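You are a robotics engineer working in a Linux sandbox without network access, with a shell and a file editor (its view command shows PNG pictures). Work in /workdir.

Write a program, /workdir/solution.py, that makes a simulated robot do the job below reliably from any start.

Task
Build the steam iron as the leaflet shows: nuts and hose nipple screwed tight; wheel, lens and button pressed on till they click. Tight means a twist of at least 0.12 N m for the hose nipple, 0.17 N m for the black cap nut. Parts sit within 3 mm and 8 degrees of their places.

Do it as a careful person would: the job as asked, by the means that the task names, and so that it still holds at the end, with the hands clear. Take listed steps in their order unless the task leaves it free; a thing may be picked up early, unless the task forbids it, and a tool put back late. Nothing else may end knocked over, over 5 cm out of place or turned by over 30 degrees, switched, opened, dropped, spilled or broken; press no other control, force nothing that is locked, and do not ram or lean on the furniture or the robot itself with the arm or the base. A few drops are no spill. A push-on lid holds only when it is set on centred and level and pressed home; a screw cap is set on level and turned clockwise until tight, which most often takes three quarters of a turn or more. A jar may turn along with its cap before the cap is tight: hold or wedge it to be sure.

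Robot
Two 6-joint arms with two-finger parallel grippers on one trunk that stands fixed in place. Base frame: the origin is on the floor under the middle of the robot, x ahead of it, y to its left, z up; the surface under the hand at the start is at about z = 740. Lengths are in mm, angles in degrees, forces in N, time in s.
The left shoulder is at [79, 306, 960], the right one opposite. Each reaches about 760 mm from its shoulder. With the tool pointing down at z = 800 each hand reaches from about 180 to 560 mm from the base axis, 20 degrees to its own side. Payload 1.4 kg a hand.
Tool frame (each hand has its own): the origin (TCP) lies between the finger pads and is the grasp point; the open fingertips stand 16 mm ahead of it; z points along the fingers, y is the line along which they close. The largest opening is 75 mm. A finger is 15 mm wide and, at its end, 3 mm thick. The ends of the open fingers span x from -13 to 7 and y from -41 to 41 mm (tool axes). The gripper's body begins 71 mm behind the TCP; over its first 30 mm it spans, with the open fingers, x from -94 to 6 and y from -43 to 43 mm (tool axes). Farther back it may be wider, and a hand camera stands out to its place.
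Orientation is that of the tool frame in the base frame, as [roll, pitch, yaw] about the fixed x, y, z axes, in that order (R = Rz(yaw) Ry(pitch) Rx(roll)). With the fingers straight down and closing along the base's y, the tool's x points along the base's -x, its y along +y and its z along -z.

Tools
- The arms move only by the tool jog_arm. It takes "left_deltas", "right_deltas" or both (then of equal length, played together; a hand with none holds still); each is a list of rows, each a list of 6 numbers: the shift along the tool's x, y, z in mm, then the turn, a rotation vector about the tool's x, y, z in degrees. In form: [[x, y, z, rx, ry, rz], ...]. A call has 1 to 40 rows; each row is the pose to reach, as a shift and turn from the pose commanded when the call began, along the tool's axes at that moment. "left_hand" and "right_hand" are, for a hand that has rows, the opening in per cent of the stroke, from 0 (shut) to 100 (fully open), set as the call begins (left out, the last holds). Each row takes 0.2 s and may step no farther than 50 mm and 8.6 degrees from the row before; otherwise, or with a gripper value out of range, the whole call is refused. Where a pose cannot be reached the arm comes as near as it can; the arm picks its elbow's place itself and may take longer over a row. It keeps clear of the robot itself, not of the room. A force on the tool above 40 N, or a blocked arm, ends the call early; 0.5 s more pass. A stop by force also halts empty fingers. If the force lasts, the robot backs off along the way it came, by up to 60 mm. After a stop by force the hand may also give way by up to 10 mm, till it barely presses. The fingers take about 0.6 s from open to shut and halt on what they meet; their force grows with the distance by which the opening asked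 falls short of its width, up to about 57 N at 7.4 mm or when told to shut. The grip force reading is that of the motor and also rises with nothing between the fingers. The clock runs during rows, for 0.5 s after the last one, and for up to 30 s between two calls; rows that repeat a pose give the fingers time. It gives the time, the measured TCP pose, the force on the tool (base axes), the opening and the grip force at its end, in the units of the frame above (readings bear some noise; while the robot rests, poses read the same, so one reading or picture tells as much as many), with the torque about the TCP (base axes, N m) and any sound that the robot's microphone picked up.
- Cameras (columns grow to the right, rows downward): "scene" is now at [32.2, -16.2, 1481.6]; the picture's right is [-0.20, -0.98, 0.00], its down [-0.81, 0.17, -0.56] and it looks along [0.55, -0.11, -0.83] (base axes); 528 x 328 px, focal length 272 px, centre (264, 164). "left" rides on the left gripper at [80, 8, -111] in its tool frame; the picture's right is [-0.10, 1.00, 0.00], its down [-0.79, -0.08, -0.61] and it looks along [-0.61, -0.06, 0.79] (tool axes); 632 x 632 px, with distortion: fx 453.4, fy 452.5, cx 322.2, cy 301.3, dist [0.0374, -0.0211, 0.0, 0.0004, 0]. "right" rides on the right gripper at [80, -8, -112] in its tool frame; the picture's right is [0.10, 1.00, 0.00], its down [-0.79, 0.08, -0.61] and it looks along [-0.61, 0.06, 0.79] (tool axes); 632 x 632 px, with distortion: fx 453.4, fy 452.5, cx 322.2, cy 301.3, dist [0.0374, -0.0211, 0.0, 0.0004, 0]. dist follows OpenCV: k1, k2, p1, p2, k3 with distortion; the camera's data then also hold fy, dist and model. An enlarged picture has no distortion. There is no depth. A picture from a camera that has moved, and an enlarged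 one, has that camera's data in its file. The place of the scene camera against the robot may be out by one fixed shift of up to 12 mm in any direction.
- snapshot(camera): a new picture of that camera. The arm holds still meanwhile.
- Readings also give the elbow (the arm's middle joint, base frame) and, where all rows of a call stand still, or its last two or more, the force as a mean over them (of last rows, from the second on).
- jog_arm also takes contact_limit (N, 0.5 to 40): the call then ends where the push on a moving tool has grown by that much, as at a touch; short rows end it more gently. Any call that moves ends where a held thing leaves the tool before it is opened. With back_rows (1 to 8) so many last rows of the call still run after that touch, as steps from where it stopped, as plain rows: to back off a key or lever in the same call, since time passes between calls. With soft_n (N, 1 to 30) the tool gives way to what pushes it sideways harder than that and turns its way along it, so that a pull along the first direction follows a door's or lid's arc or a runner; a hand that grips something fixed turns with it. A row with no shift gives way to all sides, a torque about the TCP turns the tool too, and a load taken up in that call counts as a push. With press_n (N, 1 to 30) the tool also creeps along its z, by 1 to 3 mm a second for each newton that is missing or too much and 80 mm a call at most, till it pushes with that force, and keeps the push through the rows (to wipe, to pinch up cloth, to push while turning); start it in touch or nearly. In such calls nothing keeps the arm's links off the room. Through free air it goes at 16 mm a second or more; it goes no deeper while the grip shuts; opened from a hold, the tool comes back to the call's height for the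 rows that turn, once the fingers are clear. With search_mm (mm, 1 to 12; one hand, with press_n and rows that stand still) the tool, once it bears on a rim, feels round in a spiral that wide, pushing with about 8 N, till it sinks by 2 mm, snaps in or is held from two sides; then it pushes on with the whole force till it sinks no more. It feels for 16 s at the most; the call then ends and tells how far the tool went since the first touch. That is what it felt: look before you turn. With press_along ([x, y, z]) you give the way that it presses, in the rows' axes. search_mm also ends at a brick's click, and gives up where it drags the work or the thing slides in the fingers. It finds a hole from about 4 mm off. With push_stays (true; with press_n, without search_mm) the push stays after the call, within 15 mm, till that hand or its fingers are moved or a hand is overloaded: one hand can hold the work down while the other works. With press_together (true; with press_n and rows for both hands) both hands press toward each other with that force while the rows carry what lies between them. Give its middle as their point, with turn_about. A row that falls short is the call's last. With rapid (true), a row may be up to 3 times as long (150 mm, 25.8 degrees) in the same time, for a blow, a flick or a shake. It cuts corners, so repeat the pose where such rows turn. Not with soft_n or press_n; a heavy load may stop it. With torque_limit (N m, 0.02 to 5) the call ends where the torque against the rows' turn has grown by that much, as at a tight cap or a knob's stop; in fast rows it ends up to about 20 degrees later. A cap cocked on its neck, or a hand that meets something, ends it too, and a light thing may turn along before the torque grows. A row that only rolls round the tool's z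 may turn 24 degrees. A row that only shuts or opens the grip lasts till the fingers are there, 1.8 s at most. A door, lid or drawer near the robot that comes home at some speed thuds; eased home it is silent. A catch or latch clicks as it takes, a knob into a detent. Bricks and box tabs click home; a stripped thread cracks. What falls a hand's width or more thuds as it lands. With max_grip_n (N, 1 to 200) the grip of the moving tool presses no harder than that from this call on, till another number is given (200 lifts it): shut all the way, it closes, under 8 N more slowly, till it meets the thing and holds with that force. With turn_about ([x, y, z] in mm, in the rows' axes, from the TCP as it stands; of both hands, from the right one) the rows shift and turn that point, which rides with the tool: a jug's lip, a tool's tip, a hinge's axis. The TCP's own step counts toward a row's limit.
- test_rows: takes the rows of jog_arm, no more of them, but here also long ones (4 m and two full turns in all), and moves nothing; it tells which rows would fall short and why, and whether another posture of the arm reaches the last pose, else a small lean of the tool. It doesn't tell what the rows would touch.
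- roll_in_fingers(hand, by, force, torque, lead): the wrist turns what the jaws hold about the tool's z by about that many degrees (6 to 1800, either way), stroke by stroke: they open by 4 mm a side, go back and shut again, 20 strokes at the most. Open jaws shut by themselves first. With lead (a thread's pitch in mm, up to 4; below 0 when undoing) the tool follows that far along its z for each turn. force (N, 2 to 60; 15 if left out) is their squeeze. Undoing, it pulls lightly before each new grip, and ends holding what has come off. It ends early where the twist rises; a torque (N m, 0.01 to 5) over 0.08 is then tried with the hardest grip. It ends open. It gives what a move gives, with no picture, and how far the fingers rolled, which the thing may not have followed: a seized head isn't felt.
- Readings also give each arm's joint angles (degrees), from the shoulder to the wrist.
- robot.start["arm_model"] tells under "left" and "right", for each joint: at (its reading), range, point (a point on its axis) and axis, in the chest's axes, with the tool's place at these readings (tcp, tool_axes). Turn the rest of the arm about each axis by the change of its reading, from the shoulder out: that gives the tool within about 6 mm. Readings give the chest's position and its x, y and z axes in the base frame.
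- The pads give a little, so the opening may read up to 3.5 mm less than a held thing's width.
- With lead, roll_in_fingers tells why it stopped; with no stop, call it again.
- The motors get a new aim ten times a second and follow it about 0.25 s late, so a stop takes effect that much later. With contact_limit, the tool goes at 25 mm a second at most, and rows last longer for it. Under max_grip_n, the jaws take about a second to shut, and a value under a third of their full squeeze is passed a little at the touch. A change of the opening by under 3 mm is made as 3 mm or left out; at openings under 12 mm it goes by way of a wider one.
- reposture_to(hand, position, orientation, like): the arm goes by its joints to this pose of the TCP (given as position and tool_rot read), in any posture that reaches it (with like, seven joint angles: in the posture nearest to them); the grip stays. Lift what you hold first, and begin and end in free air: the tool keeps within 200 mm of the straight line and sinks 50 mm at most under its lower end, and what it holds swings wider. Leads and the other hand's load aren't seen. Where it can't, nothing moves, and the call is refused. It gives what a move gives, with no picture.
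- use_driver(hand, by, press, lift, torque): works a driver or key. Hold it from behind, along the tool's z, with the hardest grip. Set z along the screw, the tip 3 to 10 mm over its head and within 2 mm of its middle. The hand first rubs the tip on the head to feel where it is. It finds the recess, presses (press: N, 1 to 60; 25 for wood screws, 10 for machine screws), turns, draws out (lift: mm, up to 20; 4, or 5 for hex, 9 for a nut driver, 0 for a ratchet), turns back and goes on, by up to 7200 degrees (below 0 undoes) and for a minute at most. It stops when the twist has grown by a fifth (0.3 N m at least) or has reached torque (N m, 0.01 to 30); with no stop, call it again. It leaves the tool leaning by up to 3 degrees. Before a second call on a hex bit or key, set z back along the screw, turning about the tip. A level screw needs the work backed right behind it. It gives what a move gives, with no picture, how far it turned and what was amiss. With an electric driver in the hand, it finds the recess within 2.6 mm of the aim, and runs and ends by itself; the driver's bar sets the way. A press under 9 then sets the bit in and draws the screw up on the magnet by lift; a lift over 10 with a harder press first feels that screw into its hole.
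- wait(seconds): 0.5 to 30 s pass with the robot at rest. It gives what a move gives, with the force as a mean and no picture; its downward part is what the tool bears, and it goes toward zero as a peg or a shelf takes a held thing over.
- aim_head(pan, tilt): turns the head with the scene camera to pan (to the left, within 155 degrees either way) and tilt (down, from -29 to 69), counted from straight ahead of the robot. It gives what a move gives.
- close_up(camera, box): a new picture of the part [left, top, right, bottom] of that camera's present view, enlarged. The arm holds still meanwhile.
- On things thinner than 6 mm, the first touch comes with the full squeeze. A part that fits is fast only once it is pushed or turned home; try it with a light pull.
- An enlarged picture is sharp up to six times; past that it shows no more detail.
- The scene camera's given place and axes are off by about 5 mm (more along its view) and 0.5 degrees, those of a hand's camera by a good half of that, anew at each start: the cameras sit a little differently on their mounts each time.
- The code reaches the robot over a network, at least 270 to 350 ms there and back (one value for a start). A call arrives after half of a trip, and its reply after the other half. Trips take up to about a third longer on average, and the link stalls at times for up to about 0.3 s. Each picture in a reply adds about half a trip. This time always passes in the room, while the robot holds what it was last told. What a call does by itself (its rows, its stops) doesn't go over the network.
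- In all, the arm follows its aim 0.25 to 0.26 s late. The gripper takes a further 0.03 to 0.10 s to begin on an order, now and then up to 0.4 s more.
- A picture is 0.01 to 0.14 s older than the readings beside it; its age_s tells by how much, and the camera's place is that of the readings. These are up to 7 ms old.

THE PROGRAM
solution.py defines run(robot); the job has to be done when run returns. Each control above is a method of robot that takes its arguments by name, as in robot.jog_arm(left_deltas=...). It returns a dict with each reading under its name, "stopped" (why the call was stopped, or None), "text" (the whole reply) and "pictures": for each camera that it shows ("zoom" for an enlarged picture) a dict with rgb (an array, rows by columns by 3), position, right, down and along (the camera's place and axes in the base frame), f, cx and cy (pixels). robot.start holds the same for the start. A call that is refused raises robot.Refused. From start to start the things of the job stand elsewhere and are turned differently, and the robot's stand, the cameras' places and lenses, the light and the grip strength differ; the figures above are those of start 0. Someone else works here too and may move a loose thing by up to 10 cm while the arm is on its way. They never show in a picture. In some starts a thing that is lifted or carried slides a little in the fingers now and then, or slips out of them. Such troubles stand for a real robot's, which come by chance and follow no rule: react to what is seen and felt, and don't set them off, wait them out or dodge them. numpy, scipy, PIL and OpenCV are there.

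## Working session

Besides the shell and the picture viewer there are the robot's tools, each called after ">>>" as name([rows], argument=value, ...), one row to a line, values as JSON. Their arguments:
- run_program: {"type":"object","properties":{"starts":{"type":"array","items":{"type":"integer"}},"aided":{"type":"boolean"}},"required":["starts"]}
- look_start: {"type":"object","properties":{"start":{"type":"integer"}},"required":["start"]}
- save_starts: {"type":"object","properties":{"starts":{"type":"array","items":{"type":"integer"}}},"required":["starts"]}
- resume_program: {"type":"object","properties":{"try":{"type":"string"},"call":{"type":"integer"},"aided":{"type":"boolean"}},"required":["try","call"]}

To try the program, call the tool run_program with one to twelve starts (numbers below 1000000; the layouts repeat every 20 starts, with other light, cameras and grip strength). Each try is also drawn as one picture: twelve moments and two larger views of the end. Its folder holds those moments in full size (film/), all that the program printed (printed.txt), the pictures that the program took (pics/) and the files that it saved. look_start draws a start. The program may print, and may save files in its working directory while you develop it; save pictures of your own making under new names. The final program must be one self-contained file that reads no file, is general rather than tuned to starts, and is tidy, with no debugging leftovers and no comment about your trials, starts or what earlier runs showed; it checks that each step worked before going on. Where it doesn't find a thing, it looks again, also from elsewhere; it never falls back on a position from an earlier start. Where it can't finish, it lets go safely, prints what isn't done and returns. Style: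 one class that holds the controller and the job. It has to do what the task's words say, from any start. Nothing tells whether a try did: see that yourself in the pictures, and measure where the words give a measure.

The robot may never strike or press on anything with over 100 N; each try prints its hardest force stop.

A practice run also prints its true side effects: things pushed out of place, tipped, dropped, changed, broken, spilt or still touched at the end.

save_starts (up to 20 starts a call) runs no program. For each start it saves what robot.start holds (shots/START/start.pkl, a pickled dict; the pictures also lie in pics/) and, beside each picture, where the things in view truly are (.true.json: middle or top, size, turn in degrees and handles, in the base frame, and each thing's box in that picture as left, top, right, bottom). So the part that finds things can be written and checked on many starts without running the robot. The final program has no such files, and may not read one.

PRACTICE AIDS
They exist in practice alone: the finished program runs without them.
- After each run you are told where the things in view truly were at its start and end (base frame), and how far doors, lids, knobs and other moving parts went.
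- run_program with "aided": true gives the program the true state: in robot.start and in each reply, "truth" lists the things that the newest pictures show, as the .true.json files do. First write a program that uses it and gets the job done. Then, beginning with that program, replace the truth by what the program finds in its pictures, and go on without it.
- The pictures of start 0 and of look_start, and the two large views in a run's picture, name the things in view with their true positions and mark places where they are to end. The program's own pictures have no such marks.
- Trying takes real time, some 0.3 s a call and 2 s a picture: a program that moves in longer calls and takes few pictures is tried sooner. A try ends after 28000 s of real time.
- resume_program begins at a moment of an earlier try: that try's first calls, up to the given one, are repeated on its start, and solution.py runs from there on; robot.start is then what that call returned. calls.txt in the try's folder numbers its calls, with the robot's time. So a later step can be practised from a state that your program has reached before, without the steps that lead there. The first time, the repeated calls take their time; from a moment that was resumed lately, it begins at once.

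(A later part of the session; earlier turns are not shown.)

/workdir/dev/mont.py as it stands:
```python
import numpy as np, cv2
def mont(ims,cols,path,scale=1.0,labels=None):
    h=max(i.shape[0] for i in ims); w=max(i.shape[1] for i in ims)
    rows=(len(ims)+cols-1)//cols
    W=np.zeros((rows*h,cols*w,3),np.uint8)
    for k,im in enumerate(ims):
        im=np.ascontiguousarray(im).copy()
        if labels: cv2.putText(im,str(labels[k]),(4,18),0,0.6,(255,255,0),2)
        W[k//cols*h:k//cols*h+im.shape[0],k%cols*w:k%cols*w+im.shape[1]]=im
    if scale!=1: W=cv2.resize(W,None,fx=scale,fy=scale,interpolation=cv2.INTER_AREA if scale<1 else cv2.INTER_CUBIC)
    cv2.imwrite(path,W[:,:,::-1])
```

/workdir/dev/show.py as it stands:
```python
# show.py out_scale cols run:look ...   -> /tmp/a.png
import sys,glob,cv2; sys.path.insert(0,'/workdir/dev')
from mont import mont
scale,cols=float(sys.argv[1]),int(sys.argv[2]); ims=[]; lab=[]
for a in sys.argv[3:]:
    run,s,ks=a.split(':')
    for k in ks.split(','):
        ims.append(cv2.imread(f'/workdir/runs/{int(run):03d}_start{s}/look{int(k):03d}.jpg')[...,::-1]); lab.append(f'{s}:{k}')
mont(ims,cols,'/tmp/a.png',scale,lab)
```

View /workdir/runs/015_start9/film.png

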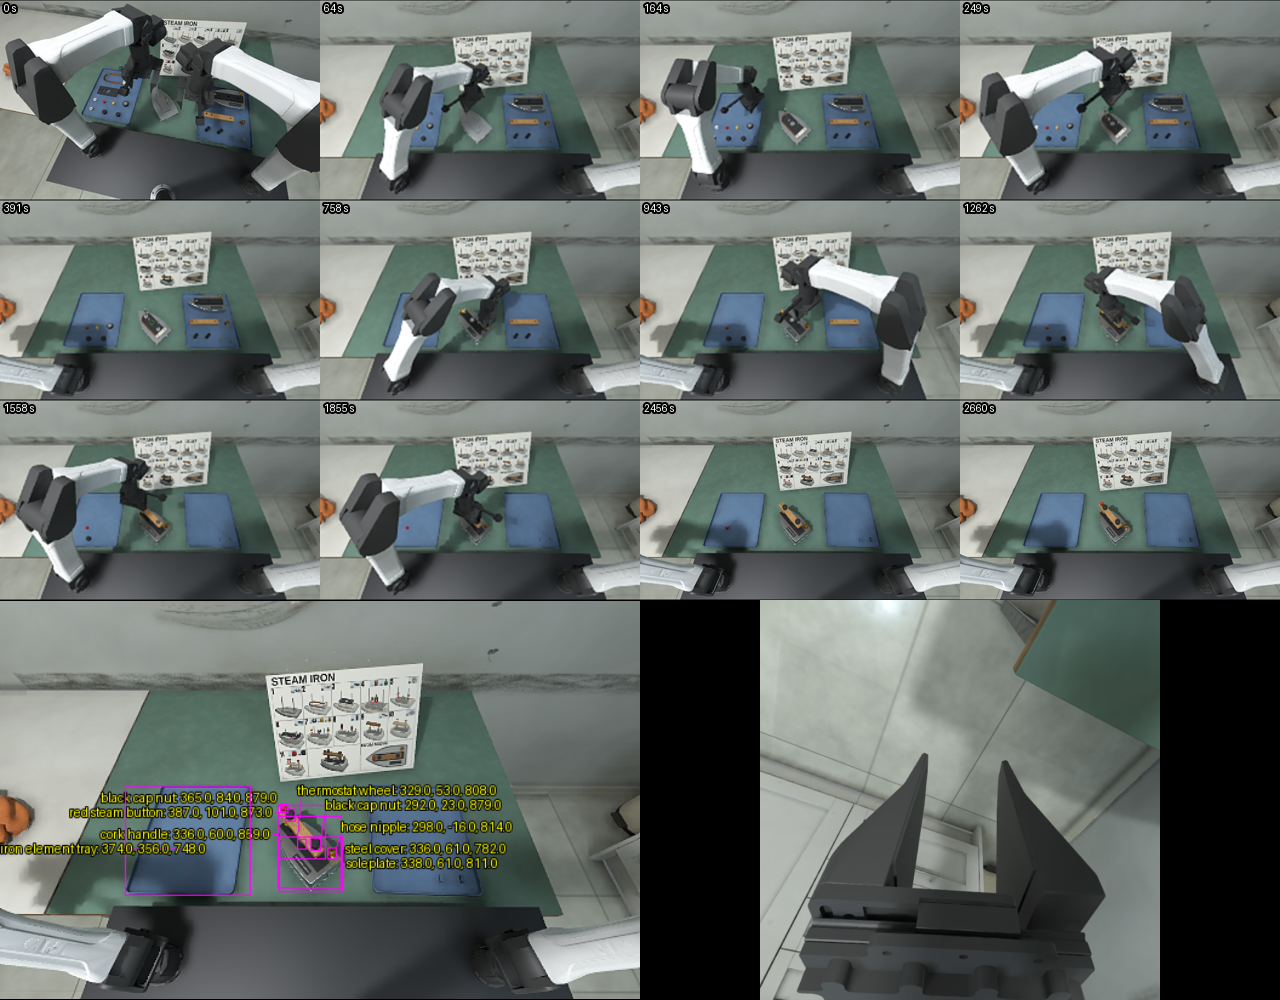

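```bash
cd /workdir/runs && ls 015_start9 | grep -v -e '^look' -e '^state' ; grep -E ' (stroke|SETBACK|check) ' 015_start9/log.txt | cut -c1-170
```

```text
calls.txt
film
film.png
log.txt
pics
printed.txt
solution.py
 110.0 c58 check element 0 -2.81 [-0.03  0.45] False
 155.9 c83 check plate 1 0.61 [-0.13  0.39] False
 164.2 c85 SETBACK 2 the fuse is not seen where it was
 227.7 c127 check fuse 2 1.07 [-0.62  0.84] False
 282.7 c163 check thermostat 3 0.59 [0.13 0.09] False
 327.7 c187 check spacer 5 0.21 [ 0.63 -0.53] False
 380.9 c216 check spacer 4 0.20 [ 0.03 -0.29] False
 485.1 c276 check cover 6 0.98 [-0.5   1.17] False
 556.1 c317 check wheel 7 1.34 [0.38 1.14] True
 603.6 c345 check lens 8 0.58 [-0.5   0.96] True
 701.0 c386 stroke nipple 150 h 4.80 short 0.59 torque 0.11 w 19.70 False
 717.6 c389 stroke nipple 150 h 4.08 short 0.49 torque 0.11 w 19.70 False
 734.1 c392 stroke nipple 150 h 3.41 short 0.72 torque 0.06 w 19.40 False
 750.5 c395 stroke nipple 150 h 2.90 short 0.59 torque 0.08 w 19.40 False
 769.1 c399 stroke nipple 150 h 2.29 short 0.56 torque 0.10 w 19.70 False
 785.7 c403 stroke nipple 150 h 1.68 short 0.48 torque 0.12 w 19.70 False
 803.4 c407 stroke nipple 150 h 1.17 short 0.39 torque 0.09 w 19.40 False
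 819.3 c411 stroke nipple 150 h 0.52 short 56.52 torque -0.15 w 19.40 True
 832.4 c418 stroke nipple 150 h 0.55 short 142.14 torque -0.21 w 19.70 True
 839.7 c426 check nipple 9 1.09 [ 1.3  -1.14] False
 921.0 c471 check post 10 -0.17 [-0.11 -1.12] False
 973.7 c500 check post 11 -0.42 [ 0.42 -0.41] False
1038.3 c538 check handle 12 0.31 [-0.53  0.27] False
1095.1 c571 check washer 14 0.27 [ 0.79 -1.2 ] False
1124.4 c587 SETBACK 14 the fingers did not get down to the washer
1266.1 c676 check washer 13 1.97 [ 0.4  -0.51] False
1333.8 c706 stroke nut 234 h 7.77 short 79.39 torque -0.13 w 21.80 True
1356.4 c711 stroke nut 234 h 7.79 short 25.82 torque -0.09 w 21.80 True
1376.3 c716 stroke nut 234 h 7.60 short 83.29 torque -0.12 w 21.80 True
1398.3 c722 stroke nut 234 h 7.25 short 76.87 torque -0.08 w 22.00 True
1418.8 c727 stroke nut 234 h 6.79 short 44.04 torque -0.07 w 22.00 True
1441.8 c732 stroke nut 234 h 6.41 short 32.03 torque -0.14 w 22.00 True
1462.5 c737 stroke nut 234 h 5.50 short 92.15 torque -0.09 w 21.80 True
1480.6 c742 stroke nut 234 h 4.97 short 90.00 torque -0.09 w 21.80 True
1494.0 c747 stroke nut 234 h 3.97 short -134.91 torque -0.09 w 21.80 True
1512.6 c752 stroke nut 234 h 3.95 short 1.06 torque 0.09 w 21.80 False
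1536.6 c758 stroke nut 234 h 3.45 short 0.80 torque 0.10 w 21.80 False
1551.3 c763 stroke nut 234 h 3.00 short -142.10 torque -0.09 w 22.00 True
1568.2 c768 stroke nut 234 h 2.64 short 0.61 torque 0.08 w 21.80 False
1568.2 c768 SETBACK 15 the nut did not get tight
1612.2 c791 stroke nut 234 h 1.24 short -135.02 torque -0.08 w 21.80 True
1623.3 c798 stroke nut 234 h 1.82 short -136.87 torque -0.10 w 21.80 True
1632.2 c804 stroke nut 234 h 2.07 short -140.32 torque -0.06 w 22.00 True
1650.0 c811 stroke nut 234 h 2.14 short 75.92 torque -0.17 w 21.80 True
1672.5 c818 stroke nut 234 h 1.92 short 3.26 torque 0.55 w 22.00 False
1689.3 c825 stroke nut 234 h 1.88 short -137.97 torque -0.41 w 21.50 True
1707.4 c832 stroke nut 234 h 1.88 short 3.26 torque 0.55 w 21.80 False
1724.2 c839 stroke nut 234 h 1.81 short -137.17 torque -0.52 w 21.50 True
1733.8 c845 stroke nut 234 h 1.80 short -147.26 torque -0.41 w 22.00 True
1743.7 c851 stroke nut 234 h 1.89 short -139.19 torque -0.43 w 21.50 True
1752.9 c857 stroke nut 234 h 1.97 short -140.71 torque -0.46 w 21.50 True
1763.0 c863 stroke nut 234 h 1.86 short -140.11 torque -0.47 w 21.50 True
1771.1 c871 check nut 15 1.95 [ 1.17 -0.72] False
1829.5 c901 stroke nut 234 h 6.34 short -152.55 torque -0.10 w 21.50 True
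1846.0 c905 stroke nut 234 h 6.54 short 0.62 torque 0.12 w 21.50 False
1861.0 c910 stroke nut 234 h 5.71 short -144.14 torque -0.08 w 22.00 True
1869.0 c914 stroke nut 234 h 5.78 short -141.74 torque -0.11 w 21.80 True
1888.7 c919 stroke nut 234 h 5.44 short 0.87 torque 0.06 w 21.80 False
1912.8 c925 stroke nut 234 h 5.11 short 0.83 torque 0.11 w 21.80 False
1938.1 c931 stroke nut 234 h 4.14 short 43.09 torque -0.10 w 21.80 True
1959.6 c936 stroke nut 234 h 3.57 short 1.16 torque 0.12 w 21.80 False
1976.1 c942 stroke nut 234 h 3.11 short -136.55 torque -0.08 w 21.50 True
1990.7 c947 stroke nut 234 h 2.88 short 92.87 torque -0.07 w 21.50 True
2013.2 c953 stroke nut 234 h 2.25 short 1.04 torque 0.08 w 22.00 False
2028.0 c958 stroke nut 234 h 1.80 short -145.29 torque -0.07 w 21.80 True
2046.5 c965 stroke nut 234 h 2.51 short 90.80 torque -0.09 w 22.00 True
2046.5 c965 SETBACK 16 the nut did not get tight
2113.4 c996 stroke nut 240 h 2.91 short 64.51 torque -0.08 w 21.80 True
2136.3 c1001 stroke nut 240 h 3.12 short 0.63 torque 0.07 w 22.00 False
2153.4 c1007 stroke nut 240 h 2.17 short -130.61 torque -0.10 w 21.80 True
2176.1 c1015 stroke nut 240 h 3.28 short 70.82 torque -0.24 w 21.80 True
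2200.7 c1022 stroke nut 240 h 3.11 short 3.92 torque 0.67 w 21.80 False
2220.0 c1030 stroke nut 240 h 3.41 short -129.17 torque -0.01 w 22.00 True
2240.4 c1037 stroke nut 240 h 3.36 short 4.13 torque 0.66 w 21.80 False
2250.3 c1042 SETBACK 16 the soleplate or the nut is not seen where it was
2315.9 c1070 stroke nut 240 h 1.36 short 3.42 torque 0.56 w 21.80 False
2334.6 c1077 stroke nut 240 h 1.87 short -128.25 torque -0.35 w 21.80 True
2354.4 c1084 stroke nut 240 h 2.95 short 3.16 torque 0.55 w 21.80 False
2381.7 c1092 stroke nut 240 h 3.16 short 2.61 torque 0.49 w 21.80 False
2409.9 c1100 stroke nut 240 h 3.09 short 2.23 torque 0.36 w 21.80 False
2434.2 c1110 stroke nut 240 h 2.89 short -130.70 torque -0.35 w 21.80 True
2437.1 c1114 SETBACK 16 the soleplate or the nut is not seen where it was
2506.8 c1148 stroke nut 234 h 0.32 short -137.06 torque -0.46 w 21.50 True
2531.7 c1158 stroke nut 234 h 0.47 short 111.43 torque -0.04 w 0.00 True
2531.7 c1158 SETBACK 16 the left arm was stopped: stopped in row 25 (left hand): the held thing left the tool; the commanded pose is now the measured one
2581.6 c1185 stroke nut 234 h 0.10 short -135.21 torque -0.57 w 21.80 True
2593.3 c1192 stroke nut 234 h 0.45 short -135.14 torque -0.50 w 21.80 True
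2601.6 c1200 check nut 16 0.52 [0.17 0.27] False
2650.3 c1230 check button 17 0.61 [-0.35  0.06] True
```

```bash
cd /workdir/runs && grep -h -o 'heard:[^|]*' 015_start*/log.txt | sort | uniq -c; for s in 1 8 15; do echo == $s; n=$(grep -n SETBACK 015_start$s/log.txt | head -1 | cut -d: -f1); sed -n "$((n-14)),$((n+1))p" 015_start$s/log.txt | cut -c1-230; done
```

```text
     13 heard: snap
== 1
1213.7 c595   look 109 1.2s [0.73 0.79] right hand moved [ 0.38 -0.28 -0.34 -0.04 -0.16 -0.03] sole0:0.72/168 hand0:0.72/133 post0:0.74/55 cove0:0.77/469 whee0:0.66/137 lens0:0.74/41 nipp0:0.56/82 post0:0.73/45 sole1:0.60/57 post1
1213.7 c595      load moved [ 0.   -0.04 -0.04 -0.03  0.04 -0.  ]
1213.7 c595 entered post 11.62 [-1.04  1.12  0.38 -0.67 -0.95  0.21]
1221.4 c596    drive right 16 left deg [-0.09, 0.34, 0.3, -0.48, -0.07, 0.09] mm [-0.79 -0.14 -3.04] F [-0.8, 0.7, 2.5] w 15.90
1221.4 c596 seated post 2.27 False
1222.7 c597    drive right 1 left deg [-0.15, 0.0, 0.01, 0.0, 0.0, 0.0] mm [ 1.89 -1.27 -0.18] F [0.1, -1.0, -2.0] w 15.90
1226.6 c599    drive right 6 left deg [-0.01, 0.13, -0.1, -0.58, -0.0, 0.06] mm [ 3.16  1.52 -0.75] F [0.0, -1.1, -4.3] w 23.70
1226.6 c602   look 110 1.3s [0.76 0.62] right hand moved [-0.48  0.32  0.2   0.02  0.23  0.18] sole0:0.69/183 hand0:0.71/128 cove0:0.76/436 whee0:0.68/128 lens0:0.74/38 nipp0:0.50/80 post0:0.67/41 post0:0.50/36 sole1:0.71/84 cove1
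1226.6 c602 check post 10 -0.67 [ 0.05 -0.55] False
1226.6 c602    truth [334.0, 48.0, 811.0] -134.00 element [12.  -0.9] z[12.0, 37.0] t0 y-134.0 | plate [12.7 -0.2] z[23.0, 31.0] t0 y-134.0 | thermostat [12.7 -0.2] z[23.0, 68.0] t0 y-123.0 | cover [ 1.4 -1.4] z[14.0, 69.0] t0 y-1
1226.6 c602 way handle 12 0.44 right 21 0
1237.2 c603    drive right 32 left deg [-0.23, -0.01, 0.04, 0.1, 0.08, -0.17] mm [-0.59 -0.94  0.17] F [0.7, 2.8, 3.8] w 38.90
1237.2 c604   look 111 0.5s [0.04] right hand moved [ 0.73  0.6  -0.55  0.7   0.24 -0.08] sole0:0.81/52 hand0:0.04/196
1237.2 c604   look 112 0.6s [0.1] right hand moved [-0.14  1.38 -0.01  0.51  0.14 -0.25] sole0:0.82/52 hand0:0.10/168
1237.2 c604 SETBACK 12 the handle is not seen where it was
1240.4 c605    drive right 1 left deg [-0.0, 0.0, -0.06, 0.03, 0.0, 0.0] mm [ 0.23 -0.89  0.24] F [2.4, -1.2, -1.1] w 38.90
== 8
 256.4 c123 entered element 8.13 [ 0.9   0.34  2.28  0.13 -0.27 -0.09]
 256.4 c123 seated element 0.87 False
 260.3 c124    drive left 1 left deg [0.0, 0.0, 0.02, -0.02, 0.0, 0.0] mm [ 0.82  0.32 -0.33] F [-1.8, 3.4, -0.8] w 15.50
 264.4 c126    drive left 8 left deg [0.0, -0.61, 0.14, -0.11, -0.0, -0.13] mm [-0.3  -0.9   3.21] F [0.3, 1.0, -3.5] w 23.40
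 264.4 c129   look 17 0.7s [0.81 0.82] left hand moved [ 0.4   0.45 -0.25 -0.15 -0.11  0.02] sole0:0.78/367 hand0:0.81/52 elem0:0.78/262 sole1:0.80/578 elem1:0.82/458 sole2:0.75/260 whee2:0.66/62 fuse2:0.13/42 elem2:0.77/179
 264.4 c129 check element 0 -2.32 [-0.71  0.33] False
 264.4 c129    truth [352.0, 8.0, 811.0] -150.00 element [12.9 -1.7] z[12.0, 37.0] t0 y-150.0
 264.4 c129 way plate 1 2.93 left 20 0
 272.7 c130    drive left 23 left deg [-0.05, -0.16, 0.02, 0.01, 0.2, -0.13] mm [ 0.02 -1.7   1.13] F [0.3, -0.5, 2.4] w 62.50
 272.7 c131   look 18 0.6s [0.81] left hand moved [ 8.38 -0.44  2.88 -0.44  0.2  -0.61] plat0:0.81/306 whee0:0.74/38 nut 0:0.78/42 nut 0:0.82/14 spac0:0.72/57 butt0:0.82/65 fuse0:0.59/59
 275.7 c132    drive left 3 left deg [-0.03, -0.21, 0.05, -0.04, -0.02, -0.11] mm [0.17 0.63 0.98] F [7.4, 0.9, -2.5] w 62.50
 277.6 c133    drive left 4 left deg [-0.03, -0.07, -0.14, 0.04, -0.02, -0.15] mm [ 0.8  -0.17  1.11] F [-0.3, 0.2, 3.6] w 62.50
 284.5 c135    text jog_arm stopped in row 19 (left hand): the held thing left the tool; the commanded pose is now the measured one
 285.7 c136    drive left 22 left deg [-2.28, 0.66, -1.21, 0.62, -0.5, 0.43] mm [ -7.61 -11.52   1.03] F [1.3, -0.8, 1.1] w 0.00
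 285.7 c136 SETBACK 1 the left arm was stopped: stopped in row 19 (left hand): the held thing left the tool; the commanded pose is now the measured one
 287.0 c137    drive left 1 left deg [0.0, -0.0, 0.0, -0.0, 0.0, 0.0] mm [1.02 0.61 0.07] F [0.7, -0.2, 0.0] w 0.00
== 15
 269.6 c151      load moved [-0.15  0.08  0.14 -0.09  0.35 -0.11]
 269.6 c151 hover element 7.09
 276.6 c152    drive left 16 left deg [0.26, 1.18, 1.4, -0.2, 0.32, 0.33] mm [ -5.08  11.72 -11.66] F [6.3, -7.5, 3.4] w 15.20
 276.6 c155   look 22 0.6s [0.3  0.78] left hand moved [-0.87 -0.39  0.09 -0.13 -0.26  0.3 ] sole0:0.27/176 elem0:0.78/385 post0:0.42/45 post0:0.75/28 nipp0:0.65/24 wash0:0.59/26 wash0:0.29/24 sole1:0.30/254 elem1:0.78/644 sole2:0
 276.6 c155      load moved [-0.19  0.13 -0.11  1.13  1.7  -0.1 ]
 276.6 c155   look 23 0.7s [0.55 0.78] left hand moved [ 0.17 -0.39 -0.3   0.53 -0.28  0.04] sole0:0.43/335 elem0:0.76/383 post0:0.40/46 post0:0.72/27 nipp0:0.37/26 wash0:0.61/26 wash0:0.28/25 sole1:0.55/388 elem1:0.78/636 sole2:0
 276.6 c155      load moved [-0.85  0.85  1.05  1.69  2.24 -0.08]
 276.6 c155 entered element -1.52 [ 14.08 -18.14  12.49   0.33   0.51   8.46]
 297.6 c156    text jog_arm the left tool went since the first touch: [0.7, -2.0, -5.6]
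 303.6 c158    drive left 19 left deg [0.89, 1.28, 0.78, 0.34, -2.14, 1.02] mm [  6.26  16.02 -10.88] F [3.9, -9.8, 3.5] w 15.20
 303.6 c161   look 24 0.7s [0.2  0.33] left hand moved [-2.08  0.54 -0.51 -0.33 -0.18 -0.2 ] sole0:0.18/272 hand0:0.76/35 elem0:0.23/369 wash0:0.32/10 wash0:0.26/21 sole1:0.20/416 elem1:0.23/609 sole2:0.13/135 elem2:0.33/83
 303.6 c161      load moved [-0.61  1.27 -2.15  1.53 -0.37 -0.09]
 303.6 c161   look 25 0.7s [0.27 0.37] left hand moved [-0.8   0.3   0.66 -0.3   0.01  0.26] sole0:0.24/176 hand0:0.76/35 elem0:0.35/363 wash0:0.28/14 wash0:0.40/20 sole1:0.27/223 elem1:0.37/574 sole2:0.18/114 elem2:0.19/127
 303.6 c161      load moved [-5.13  6.07  8.22 10.93  4.92  2.2 ]
 303.6 c161 SETBACK 0 the soleplate or the element is not seen where it was
 313.8 c162    drive left 29 left deg [-0.22, -1.42, 0.11, -1.32, 0.12, -0.08] mm [4.13 4.72 5.17] F [-0.6, -6.8, -4.7] w 15.20
```

View /workdir/runs/015_start8/film.png

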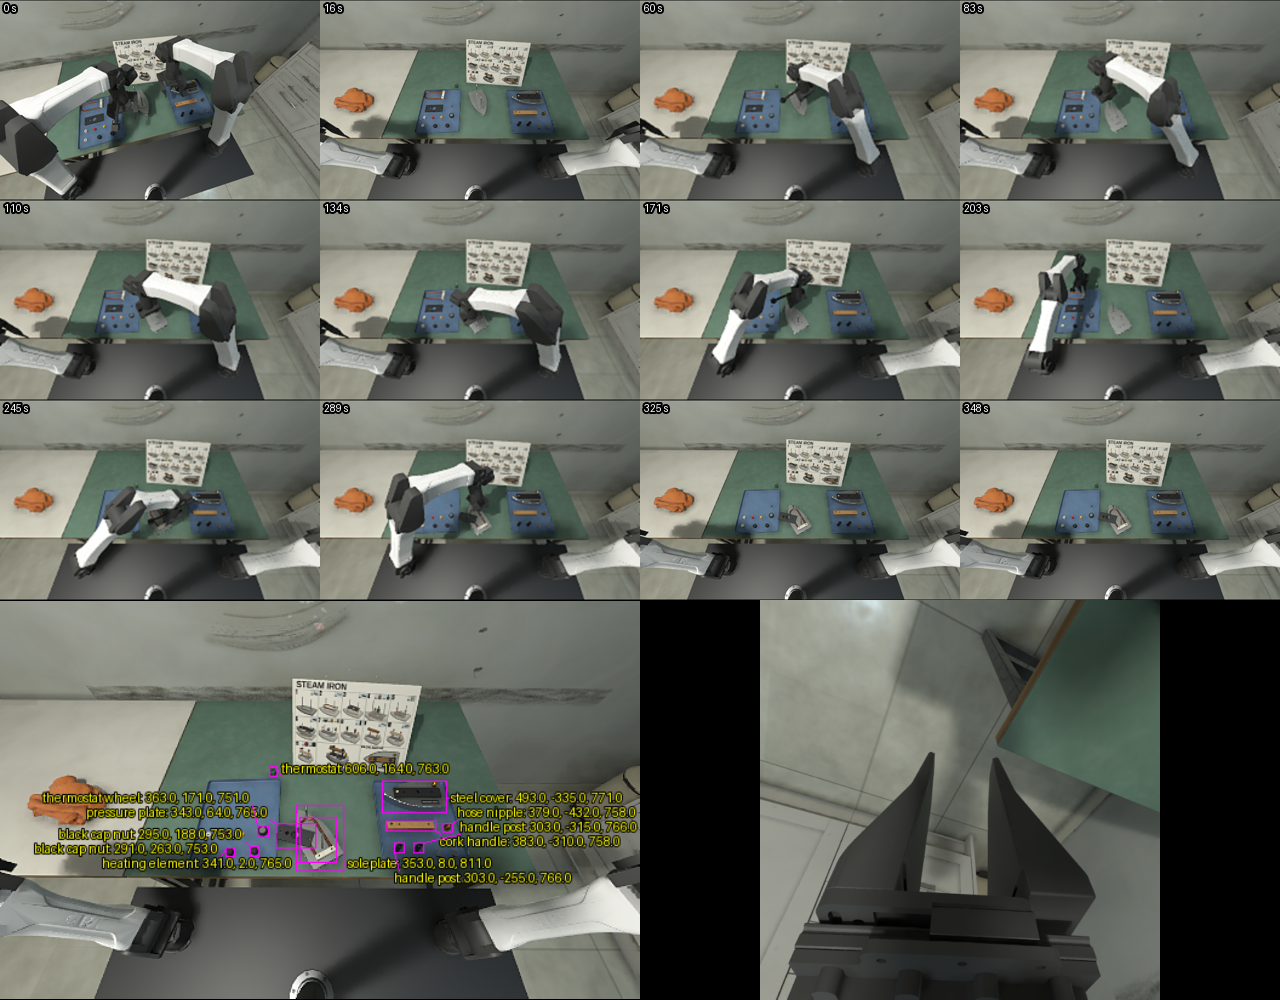

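```bash
cd /workdir/runs && n=$(grep -n 'SETBACK.*left the tool' 015_start1/log.txt | head -1 | cut -d: -f1); sed -n "$((n-12)),$((n+8))p" 015_start1/log.txt | cut -c1-200; echo; grep -v -e drive -e 'load moved' 015_start15/log.txt | sed -n 12,60p | cut -c1-200
```

```text
1370.6 c684    drive right 4 left deg [0.0, -0.38, -0.41, -0.06, -0.0, 0.0] mm [2.71 0.82 4.49] F [0.6, -0.2, -4.5] w 25.50
1370.6 c687   look 126 1.3s [0.76 0.82] right hand moved [-0.28 -0.16 -0.74 -0.05  0.13 -0.01] sole0:0.84/143 cove0:0.80/326 whee0:0.51/47 lens0:0.68/17 nipp0:0.53/65 hand0:0.76/260 wash0:0.82/55 sole
1370.6 c687 check washer 14 1.25 [-0.67 -0.72] False
1370.6 c687    truth [334.0, 48.0, 811.0] -134.00 cover [ 1.4 -1.4] z[14.0, 69.0] t0 y-134.0 | handle [ 4.2 -0.1] z[105.0, 133.0] t0 y-134.0 | post [-34.   -0.8] z[60.0, 105.0] t0 y31.0 | washer [-35.
1370.6 c687 way washer 13 2.05 right 0 8
1381.2 c688    drive right 31 left deg [-0.0, 0.01, -0.36, 0.21, -0.02, 0.02] mm [1.99 0.76 0.99] F [1.3, 0.9, 3.9] w 29.60
1381.2 c691   look 127 0.2s [0.79] right hand moved [ 0.02  2.19  0.64 -0.22 -0.02  0.01] wash0:0.79/66 wash1:0.79/169
1384.8 c692    drive right 3 left deg [-0.33, -0.09, -0.12, -0.27, 0.06, -0.44] mm [ 2.03 -1.43  0.73] F [-0.5, 3.1, 2.7] w 29.60
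1386.8 c693    drive right 5 left deg [0.0, 0.04, -0.03, -0.08, 0.09, 0.0] mm [-0.08 -0.35 -0.1 ] F [-0.7, -0.5, -0.3] w 29.60
1388.7 c694    drive right 4 left deg [0.04, -0.15, -0.2, 0.21, 0.06, -0.07] mm [1.33 0.07 1.25] F [1.8, 1.3, 4.2] w 29.60
1393.9 c696    text jog_arm stopped in row 12 (right hand): the held thing left the tool; the commanded pose is now the measured one
1395.0 c697    drive right 22 left deg [37.6, 29.5, -36.21, 6.08, 0.02, 49.13] mm [-28.34 266.7  -19.71] F [1.4, -0.6, -0.8] w 0.00
1395.0 c697 SETBACK 14 the right arm was stopped: stopped in row 12 (right hand): the held thing left the tool; the commanded pose is now the measured one
1396.3 c698    drive right 1 left deg [-0.02, 0.0, 0.0, 0.0, 0.0, -0.01] mm [-0.12 -0.69  0.04] F [0.4, -0.9, -1.0] w 0.00
1403.4 c700    drive right 21 left deg [0.15, 0.06, 0.09, -0.56, -0.4, -0.21] mm [ 3.4  -1.46 -1.19] F [-1.7, 7.6, -3.4] w 8.10
1404.7 c714 survey iron 0.32
1404.7 c714 survey nut [(0.77, [263.0, 213.0]), (0.74, [253.0, 286.0]), (0.07, [196.0, -370.0]), (0.07, [196.0, -353.0])]
1404.7 c714 survey button [(0.8, [306.0, 317.0]), (0.06, [304.0, 302.0])]
1404.7 c714 survey washer [(0.22, [242.0, 8.0]), (0.11, [294.0, 63.0]), (0.07, [279.0, 51.0])]
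1404.7 c714 SETBACK 14 no washer was found
1416.3 c728 survey iron 0.32

  15.2 c16 survey lens [(0.78, [302.0, 321.0])]
  15.2 c16 survey button [(0.8, [298.0, 376.0]), (0.32, [298.0, 375.0])]
  15.2 c16 survey fuse [(0.73, [387.0, 267.0])]
  15.2 c16 survey washer [(0.85, [266.0, -354.0]), (0.85, [267.0, -406.0]), (0.13, [314.0, 65.0]), (0.12, [314.0, 65.0])]
  15.2 c16 station cost 34.09 24.14
  15.2 c16 station [360.75 -35.31] -64.83 -> [306.8   59.85] -90.08 edge 191.71 29.12
  15.2 c16 shift 3.81 right 582 30
  43.0 c18   look 1 1.0s [0.75] right hand moved [-9.87 -7.41 -0.77  0.38 -1.02 -3.14] sole0:0.75/415 cove0:0.61/118 elem0:0.61/56 ther0:0.50/65
  46.5 c20   look 2 0.6s [0.77] right hand moved [ 0.25  0.15  0.07 -0.11 -0.02 -0.07] sole0:0.77/482 elem0:0.54/39 ther0:0.51/71
  70.2 c32   look 3 0.2s [0.78] right hand moved [-0.3  -1.36 -0.13 -0.46 -0.17 -0.09] sole0:0.78/409 cove0:0.73/22 ther0:0.57/70
  70.2 c32 way element 0 1.49 left 0 0
  82.3 c35   look 4 0.1s [0.66] left hand moved [ 3.18 -6.82 -4.79  1.17  3.2   0.98] elem0:0.66/395 ther0:0.58/120
  85.5 c37   look 5 0.1s [0.67] left hand moved [-0.56 -1.18 -1.63  0.36 -0.16 -0.26] elem0:0.67/421 ther0:0.53/149
  99.2 c43   look 6 0.2s [0.72 0.59] left hand moved [-16.12 -13.28   4.57  -2.74  -4.59  -1.15] sole0:0.72/245 cove0:0.79/176 hand0:0.54/70 elem0:0.59/369
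 105.7 c48   look 7 0.4s [0.77 0.82] left hand moved [ 0.34  0.22  1.72  0.   -0.18 -0.14] sole0:0.69/348 elem0:0.82/390 sole1:0.77/324 elem1:0.81/654 sole2:0.77/309 elem2:0.79/177
 105.7 c48 hover element 3.52
 118.3 c56   look 8 0.4s [0.78 0.82] left hand moved [ 1.34  0.45 -0.21 -0.04 -0.04  0.21] sole0:0.68/307 elem0:0.81/365 sole1:0.78/281 elem1:0.82/610 sole2:0.78/315 elem2:0.78/182
 118.3 c56 hover element 4.64
 131.1 c64   look 9 0.4s [0.78 0.82] left hand moved [ 0.67  0.21 -0.12 -0.02 -0.11  0.  ] sole0:0.66/307 elem0:0.82/364 sole1:0.77/286 elem1:0.82/608 sole2:0.78/316 elem2:0.82/189
 131.1 c64 hover element 3.23
 144.1 c72   look 10 0.4s [0.78 0.82] left hand moved [ 0.36  0.16  0.44  0.04 -0.13  0.15] sole0:0.63/303 cove0:0.81/15 elem0:0.81/363 sole1:0.78/285 elem1:0.81/606 sole2:0.76/319 elem2:0.82/189
 144.1 c72 hover element 2.66
 156.8 c80   look 11 0.4s [0.79 0.82] left hand moved [ 0.15 -0.03 -0.19 -0.12  0.01 -0.  ] sole0:0.65/293 cove0:0.79/36 elem0:0.82/363 sole1:0.79/284 elem1:0.82/607 sole2:0.78/317 elem2:0.82/181
 156.8 c80 hover element 3.01
 162.4 c84   look 12 0.4s [0.79 0.82] left hand moved [0.6  0.22 1.2  0.18 0.32 0.11] sole0:0.72/344 cove0:0.66/77 elem0:0.82/335 sole1:0.79/371 elem1:0.82/556 sole2:0.77/327 elem2:0.75/139
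 162.4 c84 entered element 0.85 [14.12 -8.46 10.32 -0.47 -0.12  2.27]
 172.8 c91   look 13 0.5s [0.78 0.82] left hand moved [ 1.55  0.19 -0.26 -0.01 -0.28  0.15] sole0:0.68/376 cove0:0.70/113 elem0:0.82/389 sole1:0.78/404 elem1:0.82/651 sole2:0.77/309 elem2:0.81/167
 172.8 c91 hover element 9.54
 185.9 c99   look 14 0.5s [0.78 0.82] left hand moved [ 0.52 -0.2  -0.12 -0.17  0.13 -0.07] sole0:0.67/338 cove0:0.84/68 hand0:0.74/55 elem0:0.82/388 sole1:0.78/349 elem1:0.82/653 sole2:0.78/281 elem2
 185.9 c99 hover element 6.15
 198.2 c107   look 15 0.5s [0.8  0.82] left hand moved [ 0.74  0.05 -0.45  0.   -0.11  0.22] sole0:0.66/362 cove0:0.81/51 hand0:0.77/76 elem0:0.81/388 sole1:0.80/401 elem1:0.82/652 sole2:0.76/286 elem
 198.2 c107 hover element 4.27
 211.0 c115   look 16 0.5s [0.8  0.82] left hand moved [ 0.26  0.02 -0.62  0.12  0.09 -0.09] sole0:0.67/333 cove0:0.81/40 hand0:0.79/86 elem0:0.81/388 sole1:0.80/345 elem1:0.82/652 sole2:0.78/287 elem
 211.0 c115 hover element 3.56
 217.3 c119   look 17 0.6s [0.8 0.8] left hand moved [ 0.55  0.09  1.79  0.12 -0.26  0.12] sole0:0.75/339 cove0:0.76/24 hand0:0.80/100 elem0:0.80/349 post0:0.84/31 sole1:0.80/375 elem1:0.78/580 sole2:
 217.3 c119 entered element 0.71 [ 13.32 -14.12  10.43  -0.4    0.04   3.53]
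 230.5 c127   look 18 0.6s [0.8  0.79] left hand moved [ 1.52 -0.51 -1.03  0.    0.35  0.1 ] sole0:0.69/373 hand0:0.82/78 elem0:0.79/386 post0:0.83/56 nipp0:0.63/23 sole1:0.80/392 elem1:0.78/646 sole2
 230.5 c127 hover element 11.44
 243.3 c135   look 19 0.7s [0.6  0.76] left hand moved [-1.73 -1.43 -0.72 -0.29  0.07  0.2 ] sole0:0.25/248 hand0:0.78/22 elem0:0.76/386 post0:0.38/49 post0:0.80/51 nipp0:0.72/29 wash0:0.49/15 sole1:0
 243.3 c135 hover element 5.42
 256.4 c143   look 20 0.8s [0.62 0.76] left hand moved [ 1.15 -0.    1.41  0.24 -0.08 -0.08] sole0:0.37/373 elem0:0.75/384 post0:0.37/49 post0:0.82/51 wash0:0.57/26 sole1:0.49/436 elem1:0.76/641 sole2
 256.4 c143 hover element 3.63
 269.6 c151   look 21 0.7s [0.77 0.78] left hand moved [ 2.01  1.47 -1.57 -0.33  0.19 -0.23] sole0:0.67/368 elem0:0.78/384 post0:0.35/44 post0:0.83/32 wash0:0.63/28 wash0:0.37/17 sole1:0.77/400 elem1:
 269.6 c151 hover element 7.09
 276.6 c155   look 22 0.6s [0.3  0.78] left hand moved [-0.87 -0.39  0.09 -0.13 -0.26  0.3 ] sole0:0.27/176 elem0:0.78/385 post0:0.42/45 post0:0.75/28 nipp0:0.65/24 wash0:0.59/26 wash0:0.29/24 sole1:0
 276.6 c155   look 23 0.7s [0.55 0.78] left hand moved [ 0.17 -0.39 -0.3   0.53 -0.28  0.04] sole0:0.43/335 elem0:0.76/383 post0:0.40/46 post0:0.72/27 nipp0:0.37/26 wash0:0.61/26 wash0:0.28/25 sole1:0
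 276.6 c155 entered element -1.52 [ 14.08 -18.14  12.49   0.33   0.51   8.46]
 297.6 c156    text jog_arm the left tool went since the first touch: [0.7, -2.0, -5.6]
 303.6 c161   look 24 0.7s [0.2  0.33] left hand moved [-2.08  0.54 -0.51 -0.33 -0.18 -0.2 ] sole0:0.18/272 hand0:0.76/35 elem0:0.23/369 wash0:0.32/10 wash0:0.26/21 sole1:0.20/416 elem1:0.23/609 sole2
```

View /workdir/runs/015_start1/film.png

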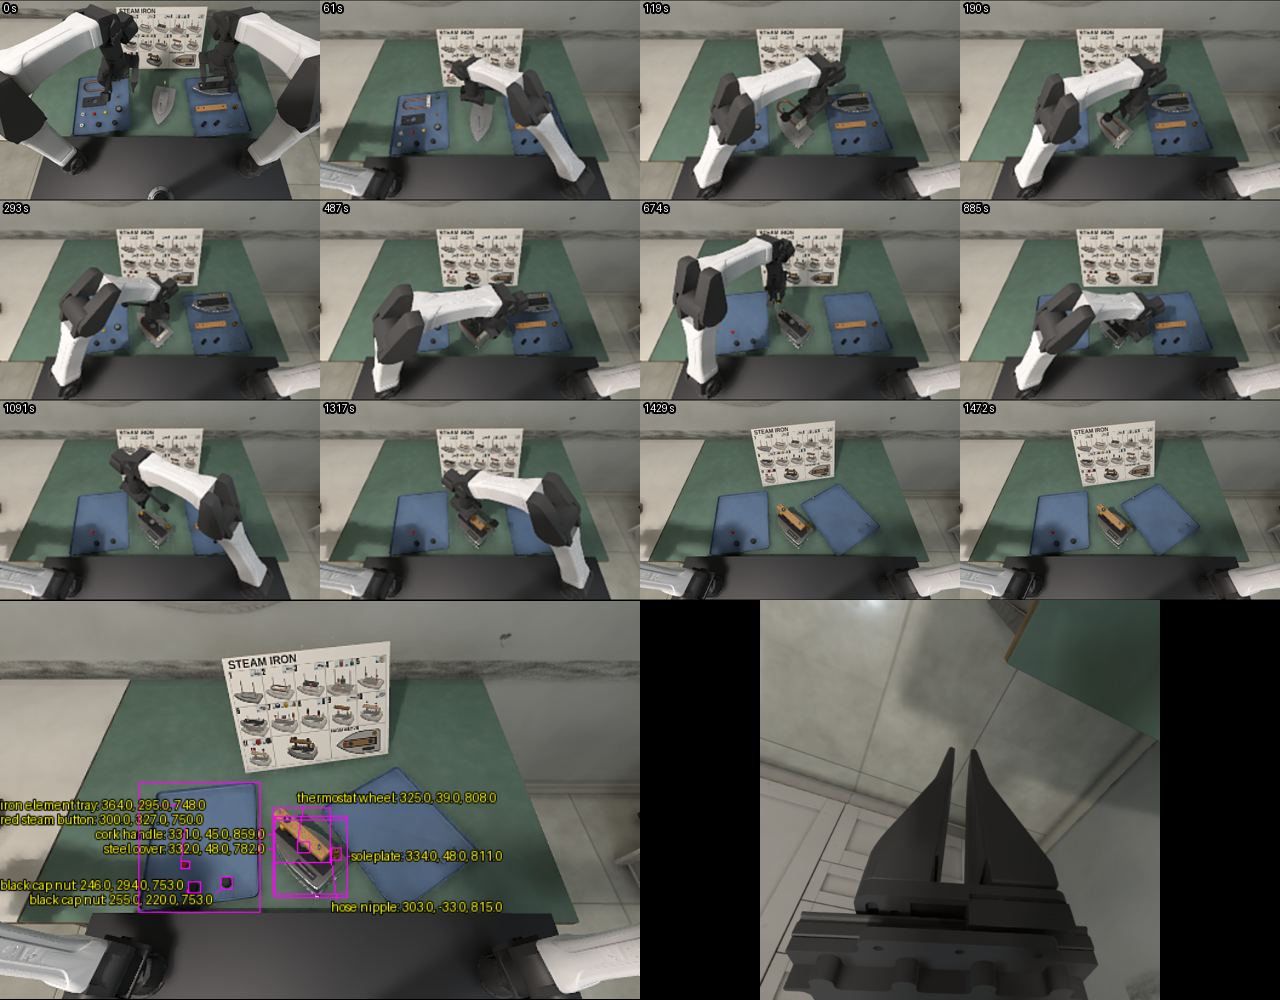

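```bash
cd /workdir && grep -n -E 'way washer|SETBACK 14' runs/015_start{1,9,14,17,10}/log.txt | head -20; sed -n '690,697p' runs/015_start1/calls.txt | cut -c1-250; ls runs/015_start1/pics | tail -100 | head -14; python3 dev/show.py 0.62 1 15:1:127,121
```

```text
runs/015_start1/log.txt:670:1319.4 c656 way washer 14 2.41 right 1 6
runs/015_start1/log.txt:700:1370.6 c687 way washer 13 2.05 right 0 8
runs/015_start1/log.txt:708:1395.0 c697 SETBACK 14 the right arm was stopped: stopped in row 12 (right hand): the held thing left the tool; the commanded pose is now the measured one
runs/015_start1/log.txt:715:1404.7 c714 SETBACK 14 no washer was found
runs/015_start1/log.txt:720:1416.3 c728 SETBACK 14 no washer was found
runs/015_start1/log.txt:725:1428.7 c742 SETBACK 14 no washer was found
runs/015_start1/log.txt:730:1440.5 c756 SETBACK 14 no washer was found
runs/015_start1/log.txt:735:1452.4 c770 SETBACK 14 no washer was found
runs/015_start1/log.txt:740:1464.5 c784 SETBACK 14 no washer was found
runs/015_start9/log.txt:568:1038.3 c538 way washer 14 3.31 right 1 1
runs/015_start9/log.txt:599:1095.1 c571 way washer 13 2.79 right 1 7
runs/015_start9/log.txt:613:1124.4 c587 SETBACK 14 the fingers did not get down to the washer
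runs/015_start9/log.txt:620:1134.9 c600 way washer 13 2.17 right 0 22
runs/015_start14/log.txt:624:1191.1 c590 way washer 14 2.18 right 1 3
runs/015_start14/log.txt:661:1252.4 c628 way washer 13 1.50 right 0 3
runs/015_start17/log.txt:625:1197.5 c606 way washer 13 2.70 right 2 8
runs/015_start17/log.txt:667:1271.0 c649 way washer 14 1.56 right 0 4
runs/015_start10/log.txt:560:1048.3 c541 way washer 14 4.13 right 3 2
runs/015_start10/log.txt:667:1207.8 c649 way washer 13 1.57 right 2 3
690 1382.0 s close_up
691 1382.7 s close_up
692 1384.8 s jog_arm
693 1386.8 s jog_arm
694 1388.7 s jog_arm
695 1390.0 s jog_arm
696 1393.9 s jog_arm
697 1395.0 s reposture_to
790_zoom.json
790_zoom.png
791_zoom.json
791_zoom.png
792_zoom.json
792_zoom.png
793_zoom.json
793_zoom.png
794_zoom.json
794_zoom.png
795_zoom.json
795_zoom.png
796_zoom.json
796_zoom.png
```

View /tmp/a.png

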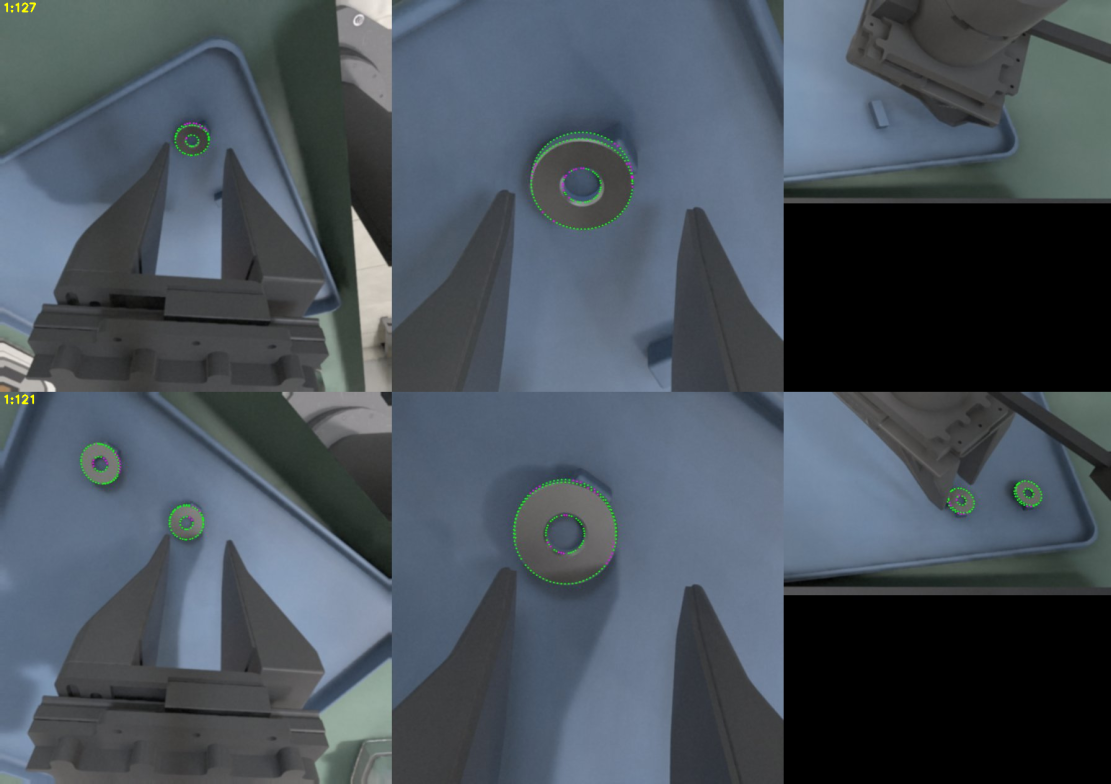

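```bash
cd /workdir && grep -E 'drive|text' runs/015_start15/log.txt | sed -n 24,40p | cut -c1-200; python3 dev/show.py 0.62 1 15:15:8,12
```

```text
 105.7 c45    drive left 12 left deg [0.08, -0.5, 0.42, -0.36, -0.08, 0.22] mm [1.21 1.14 1.87] F [0.1, -0.8, 3.2] w 15.20
 109.8 c49    drive left 5 left deg [-0.34, -0.25, -0.12, 0.39, 0.59, -0.26] mm [-2.14 -2.53  2.4 ] F [4.5, -1.3, -3.9] w 15.20
 111.9 c50    drive left 5 left deg [0.0, -0.29, 0.0, 0.5, 0.38, 0.0] mm [-1.12  0.48  1.99] F [4.7, -3.9, -4.4] w 15.20
 114.0 c51    drive left 5 left deg [0.0, -0.07, -0.06, 0.49, -0.11, -0.03] mm [-0.42  0.87  0.69] F [5.9, -5.3, -4.4] w 15.20
 116.2 c52    drive left 5 left deg [0.0, -0.01, 0.0, 0.38, 0.0, 0.08] mm [-0.89  0.84  0.35] F [2.0, -1.5, -2.4] w 15.20
 118.3 c53    drive left 5 left deg [0.0, 0.0, 0.0, 0.39, 0.0, 0.0] mm [-1.01  0.7   0.26] F [0.6, -0.2, -2.1] w 15.20
 122.6 c57    drive left 5 left deg [-0.33, -0.07, -0.03, 0.43, 0.0, 0.0] mm [-1.37  0.03  0.64] F [5.4, -1.5, -4.1] w 15.20
 124.7 c58    drive left 5 left deg [-0.29, 0.0, -0.0, 0.09, 0.0, -0.01] mm [-0.43 -0.79  0.16] F [2.7, 0.8, -1.7] w 15.20
 126.9 c59    drive left 5 left deg [-0.25, -0.03, 0.08, -0.02, 0.0, 0.0] mm [-0.28 -0.22 -0.1 ] F [3.3, 1.7, -0.8] w 15.20
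 129.0 c60    drive left 5 left deg [-0.16, 0.04, -0.08, 0.0, 0.0, 0.0] mm [ 0.27  0.04 -0.09] F [2.4, 1.3, -0.5] w 15.20
 131.1 c61    drive left 5 left deg [-0.07, 0.0, 0.01, 0.0, 0.0, 0.0] mm [0.42 0.48 0.03] F [1.2, 2.1, -2.9] w 15.20
 135.5 c65    drive left 5 left deg [-0.06, 0.0, 0.0, 0.23, 0.0, -0.47] mm [-0.05  0.61 -0.23] F [1.6, 2.5, -3.3] w 15.20
 137.7 c66    drive left 5 left deg [0.0, -0.02, 0.14, 0.09, 0.0, -0.55] mm [-0.19  0.54 -0.22] F [2.9, -0.6, -1.7] w 15.20
 139.9 c67    drive left 5 left deg [0.0, 0.0, 0.0, 0.2, 0.0, -0.35] mm [0.1  0.44 0.1 ] F [0.6, 1.6, -3.2] w 15.20
 141.9 c68    drive left 5 left deg [0.0, 0.0, 0.03, 0.06, 0.05, 0.16] mm [ 0.21  0.54 -0.1 ] F [1.1, 1.1, -2.3] w 15.20
 144.1 c69    drive left 5 left deg [0.0, 0.07, 0.0, -0.02, 0.0, 0.13] mm [ 0.77  0.46 -0.35] F [-4.6, 7.3, 1.1] w 15.20
 148.4 c73    drive left 5 left deg [-0.03, 0.18, 0.0, 0.05, 0.0, -0.33] mm [-0.13  1.07 -0.94] F [-3.6, 7.5, 1.9] w 15.20
```

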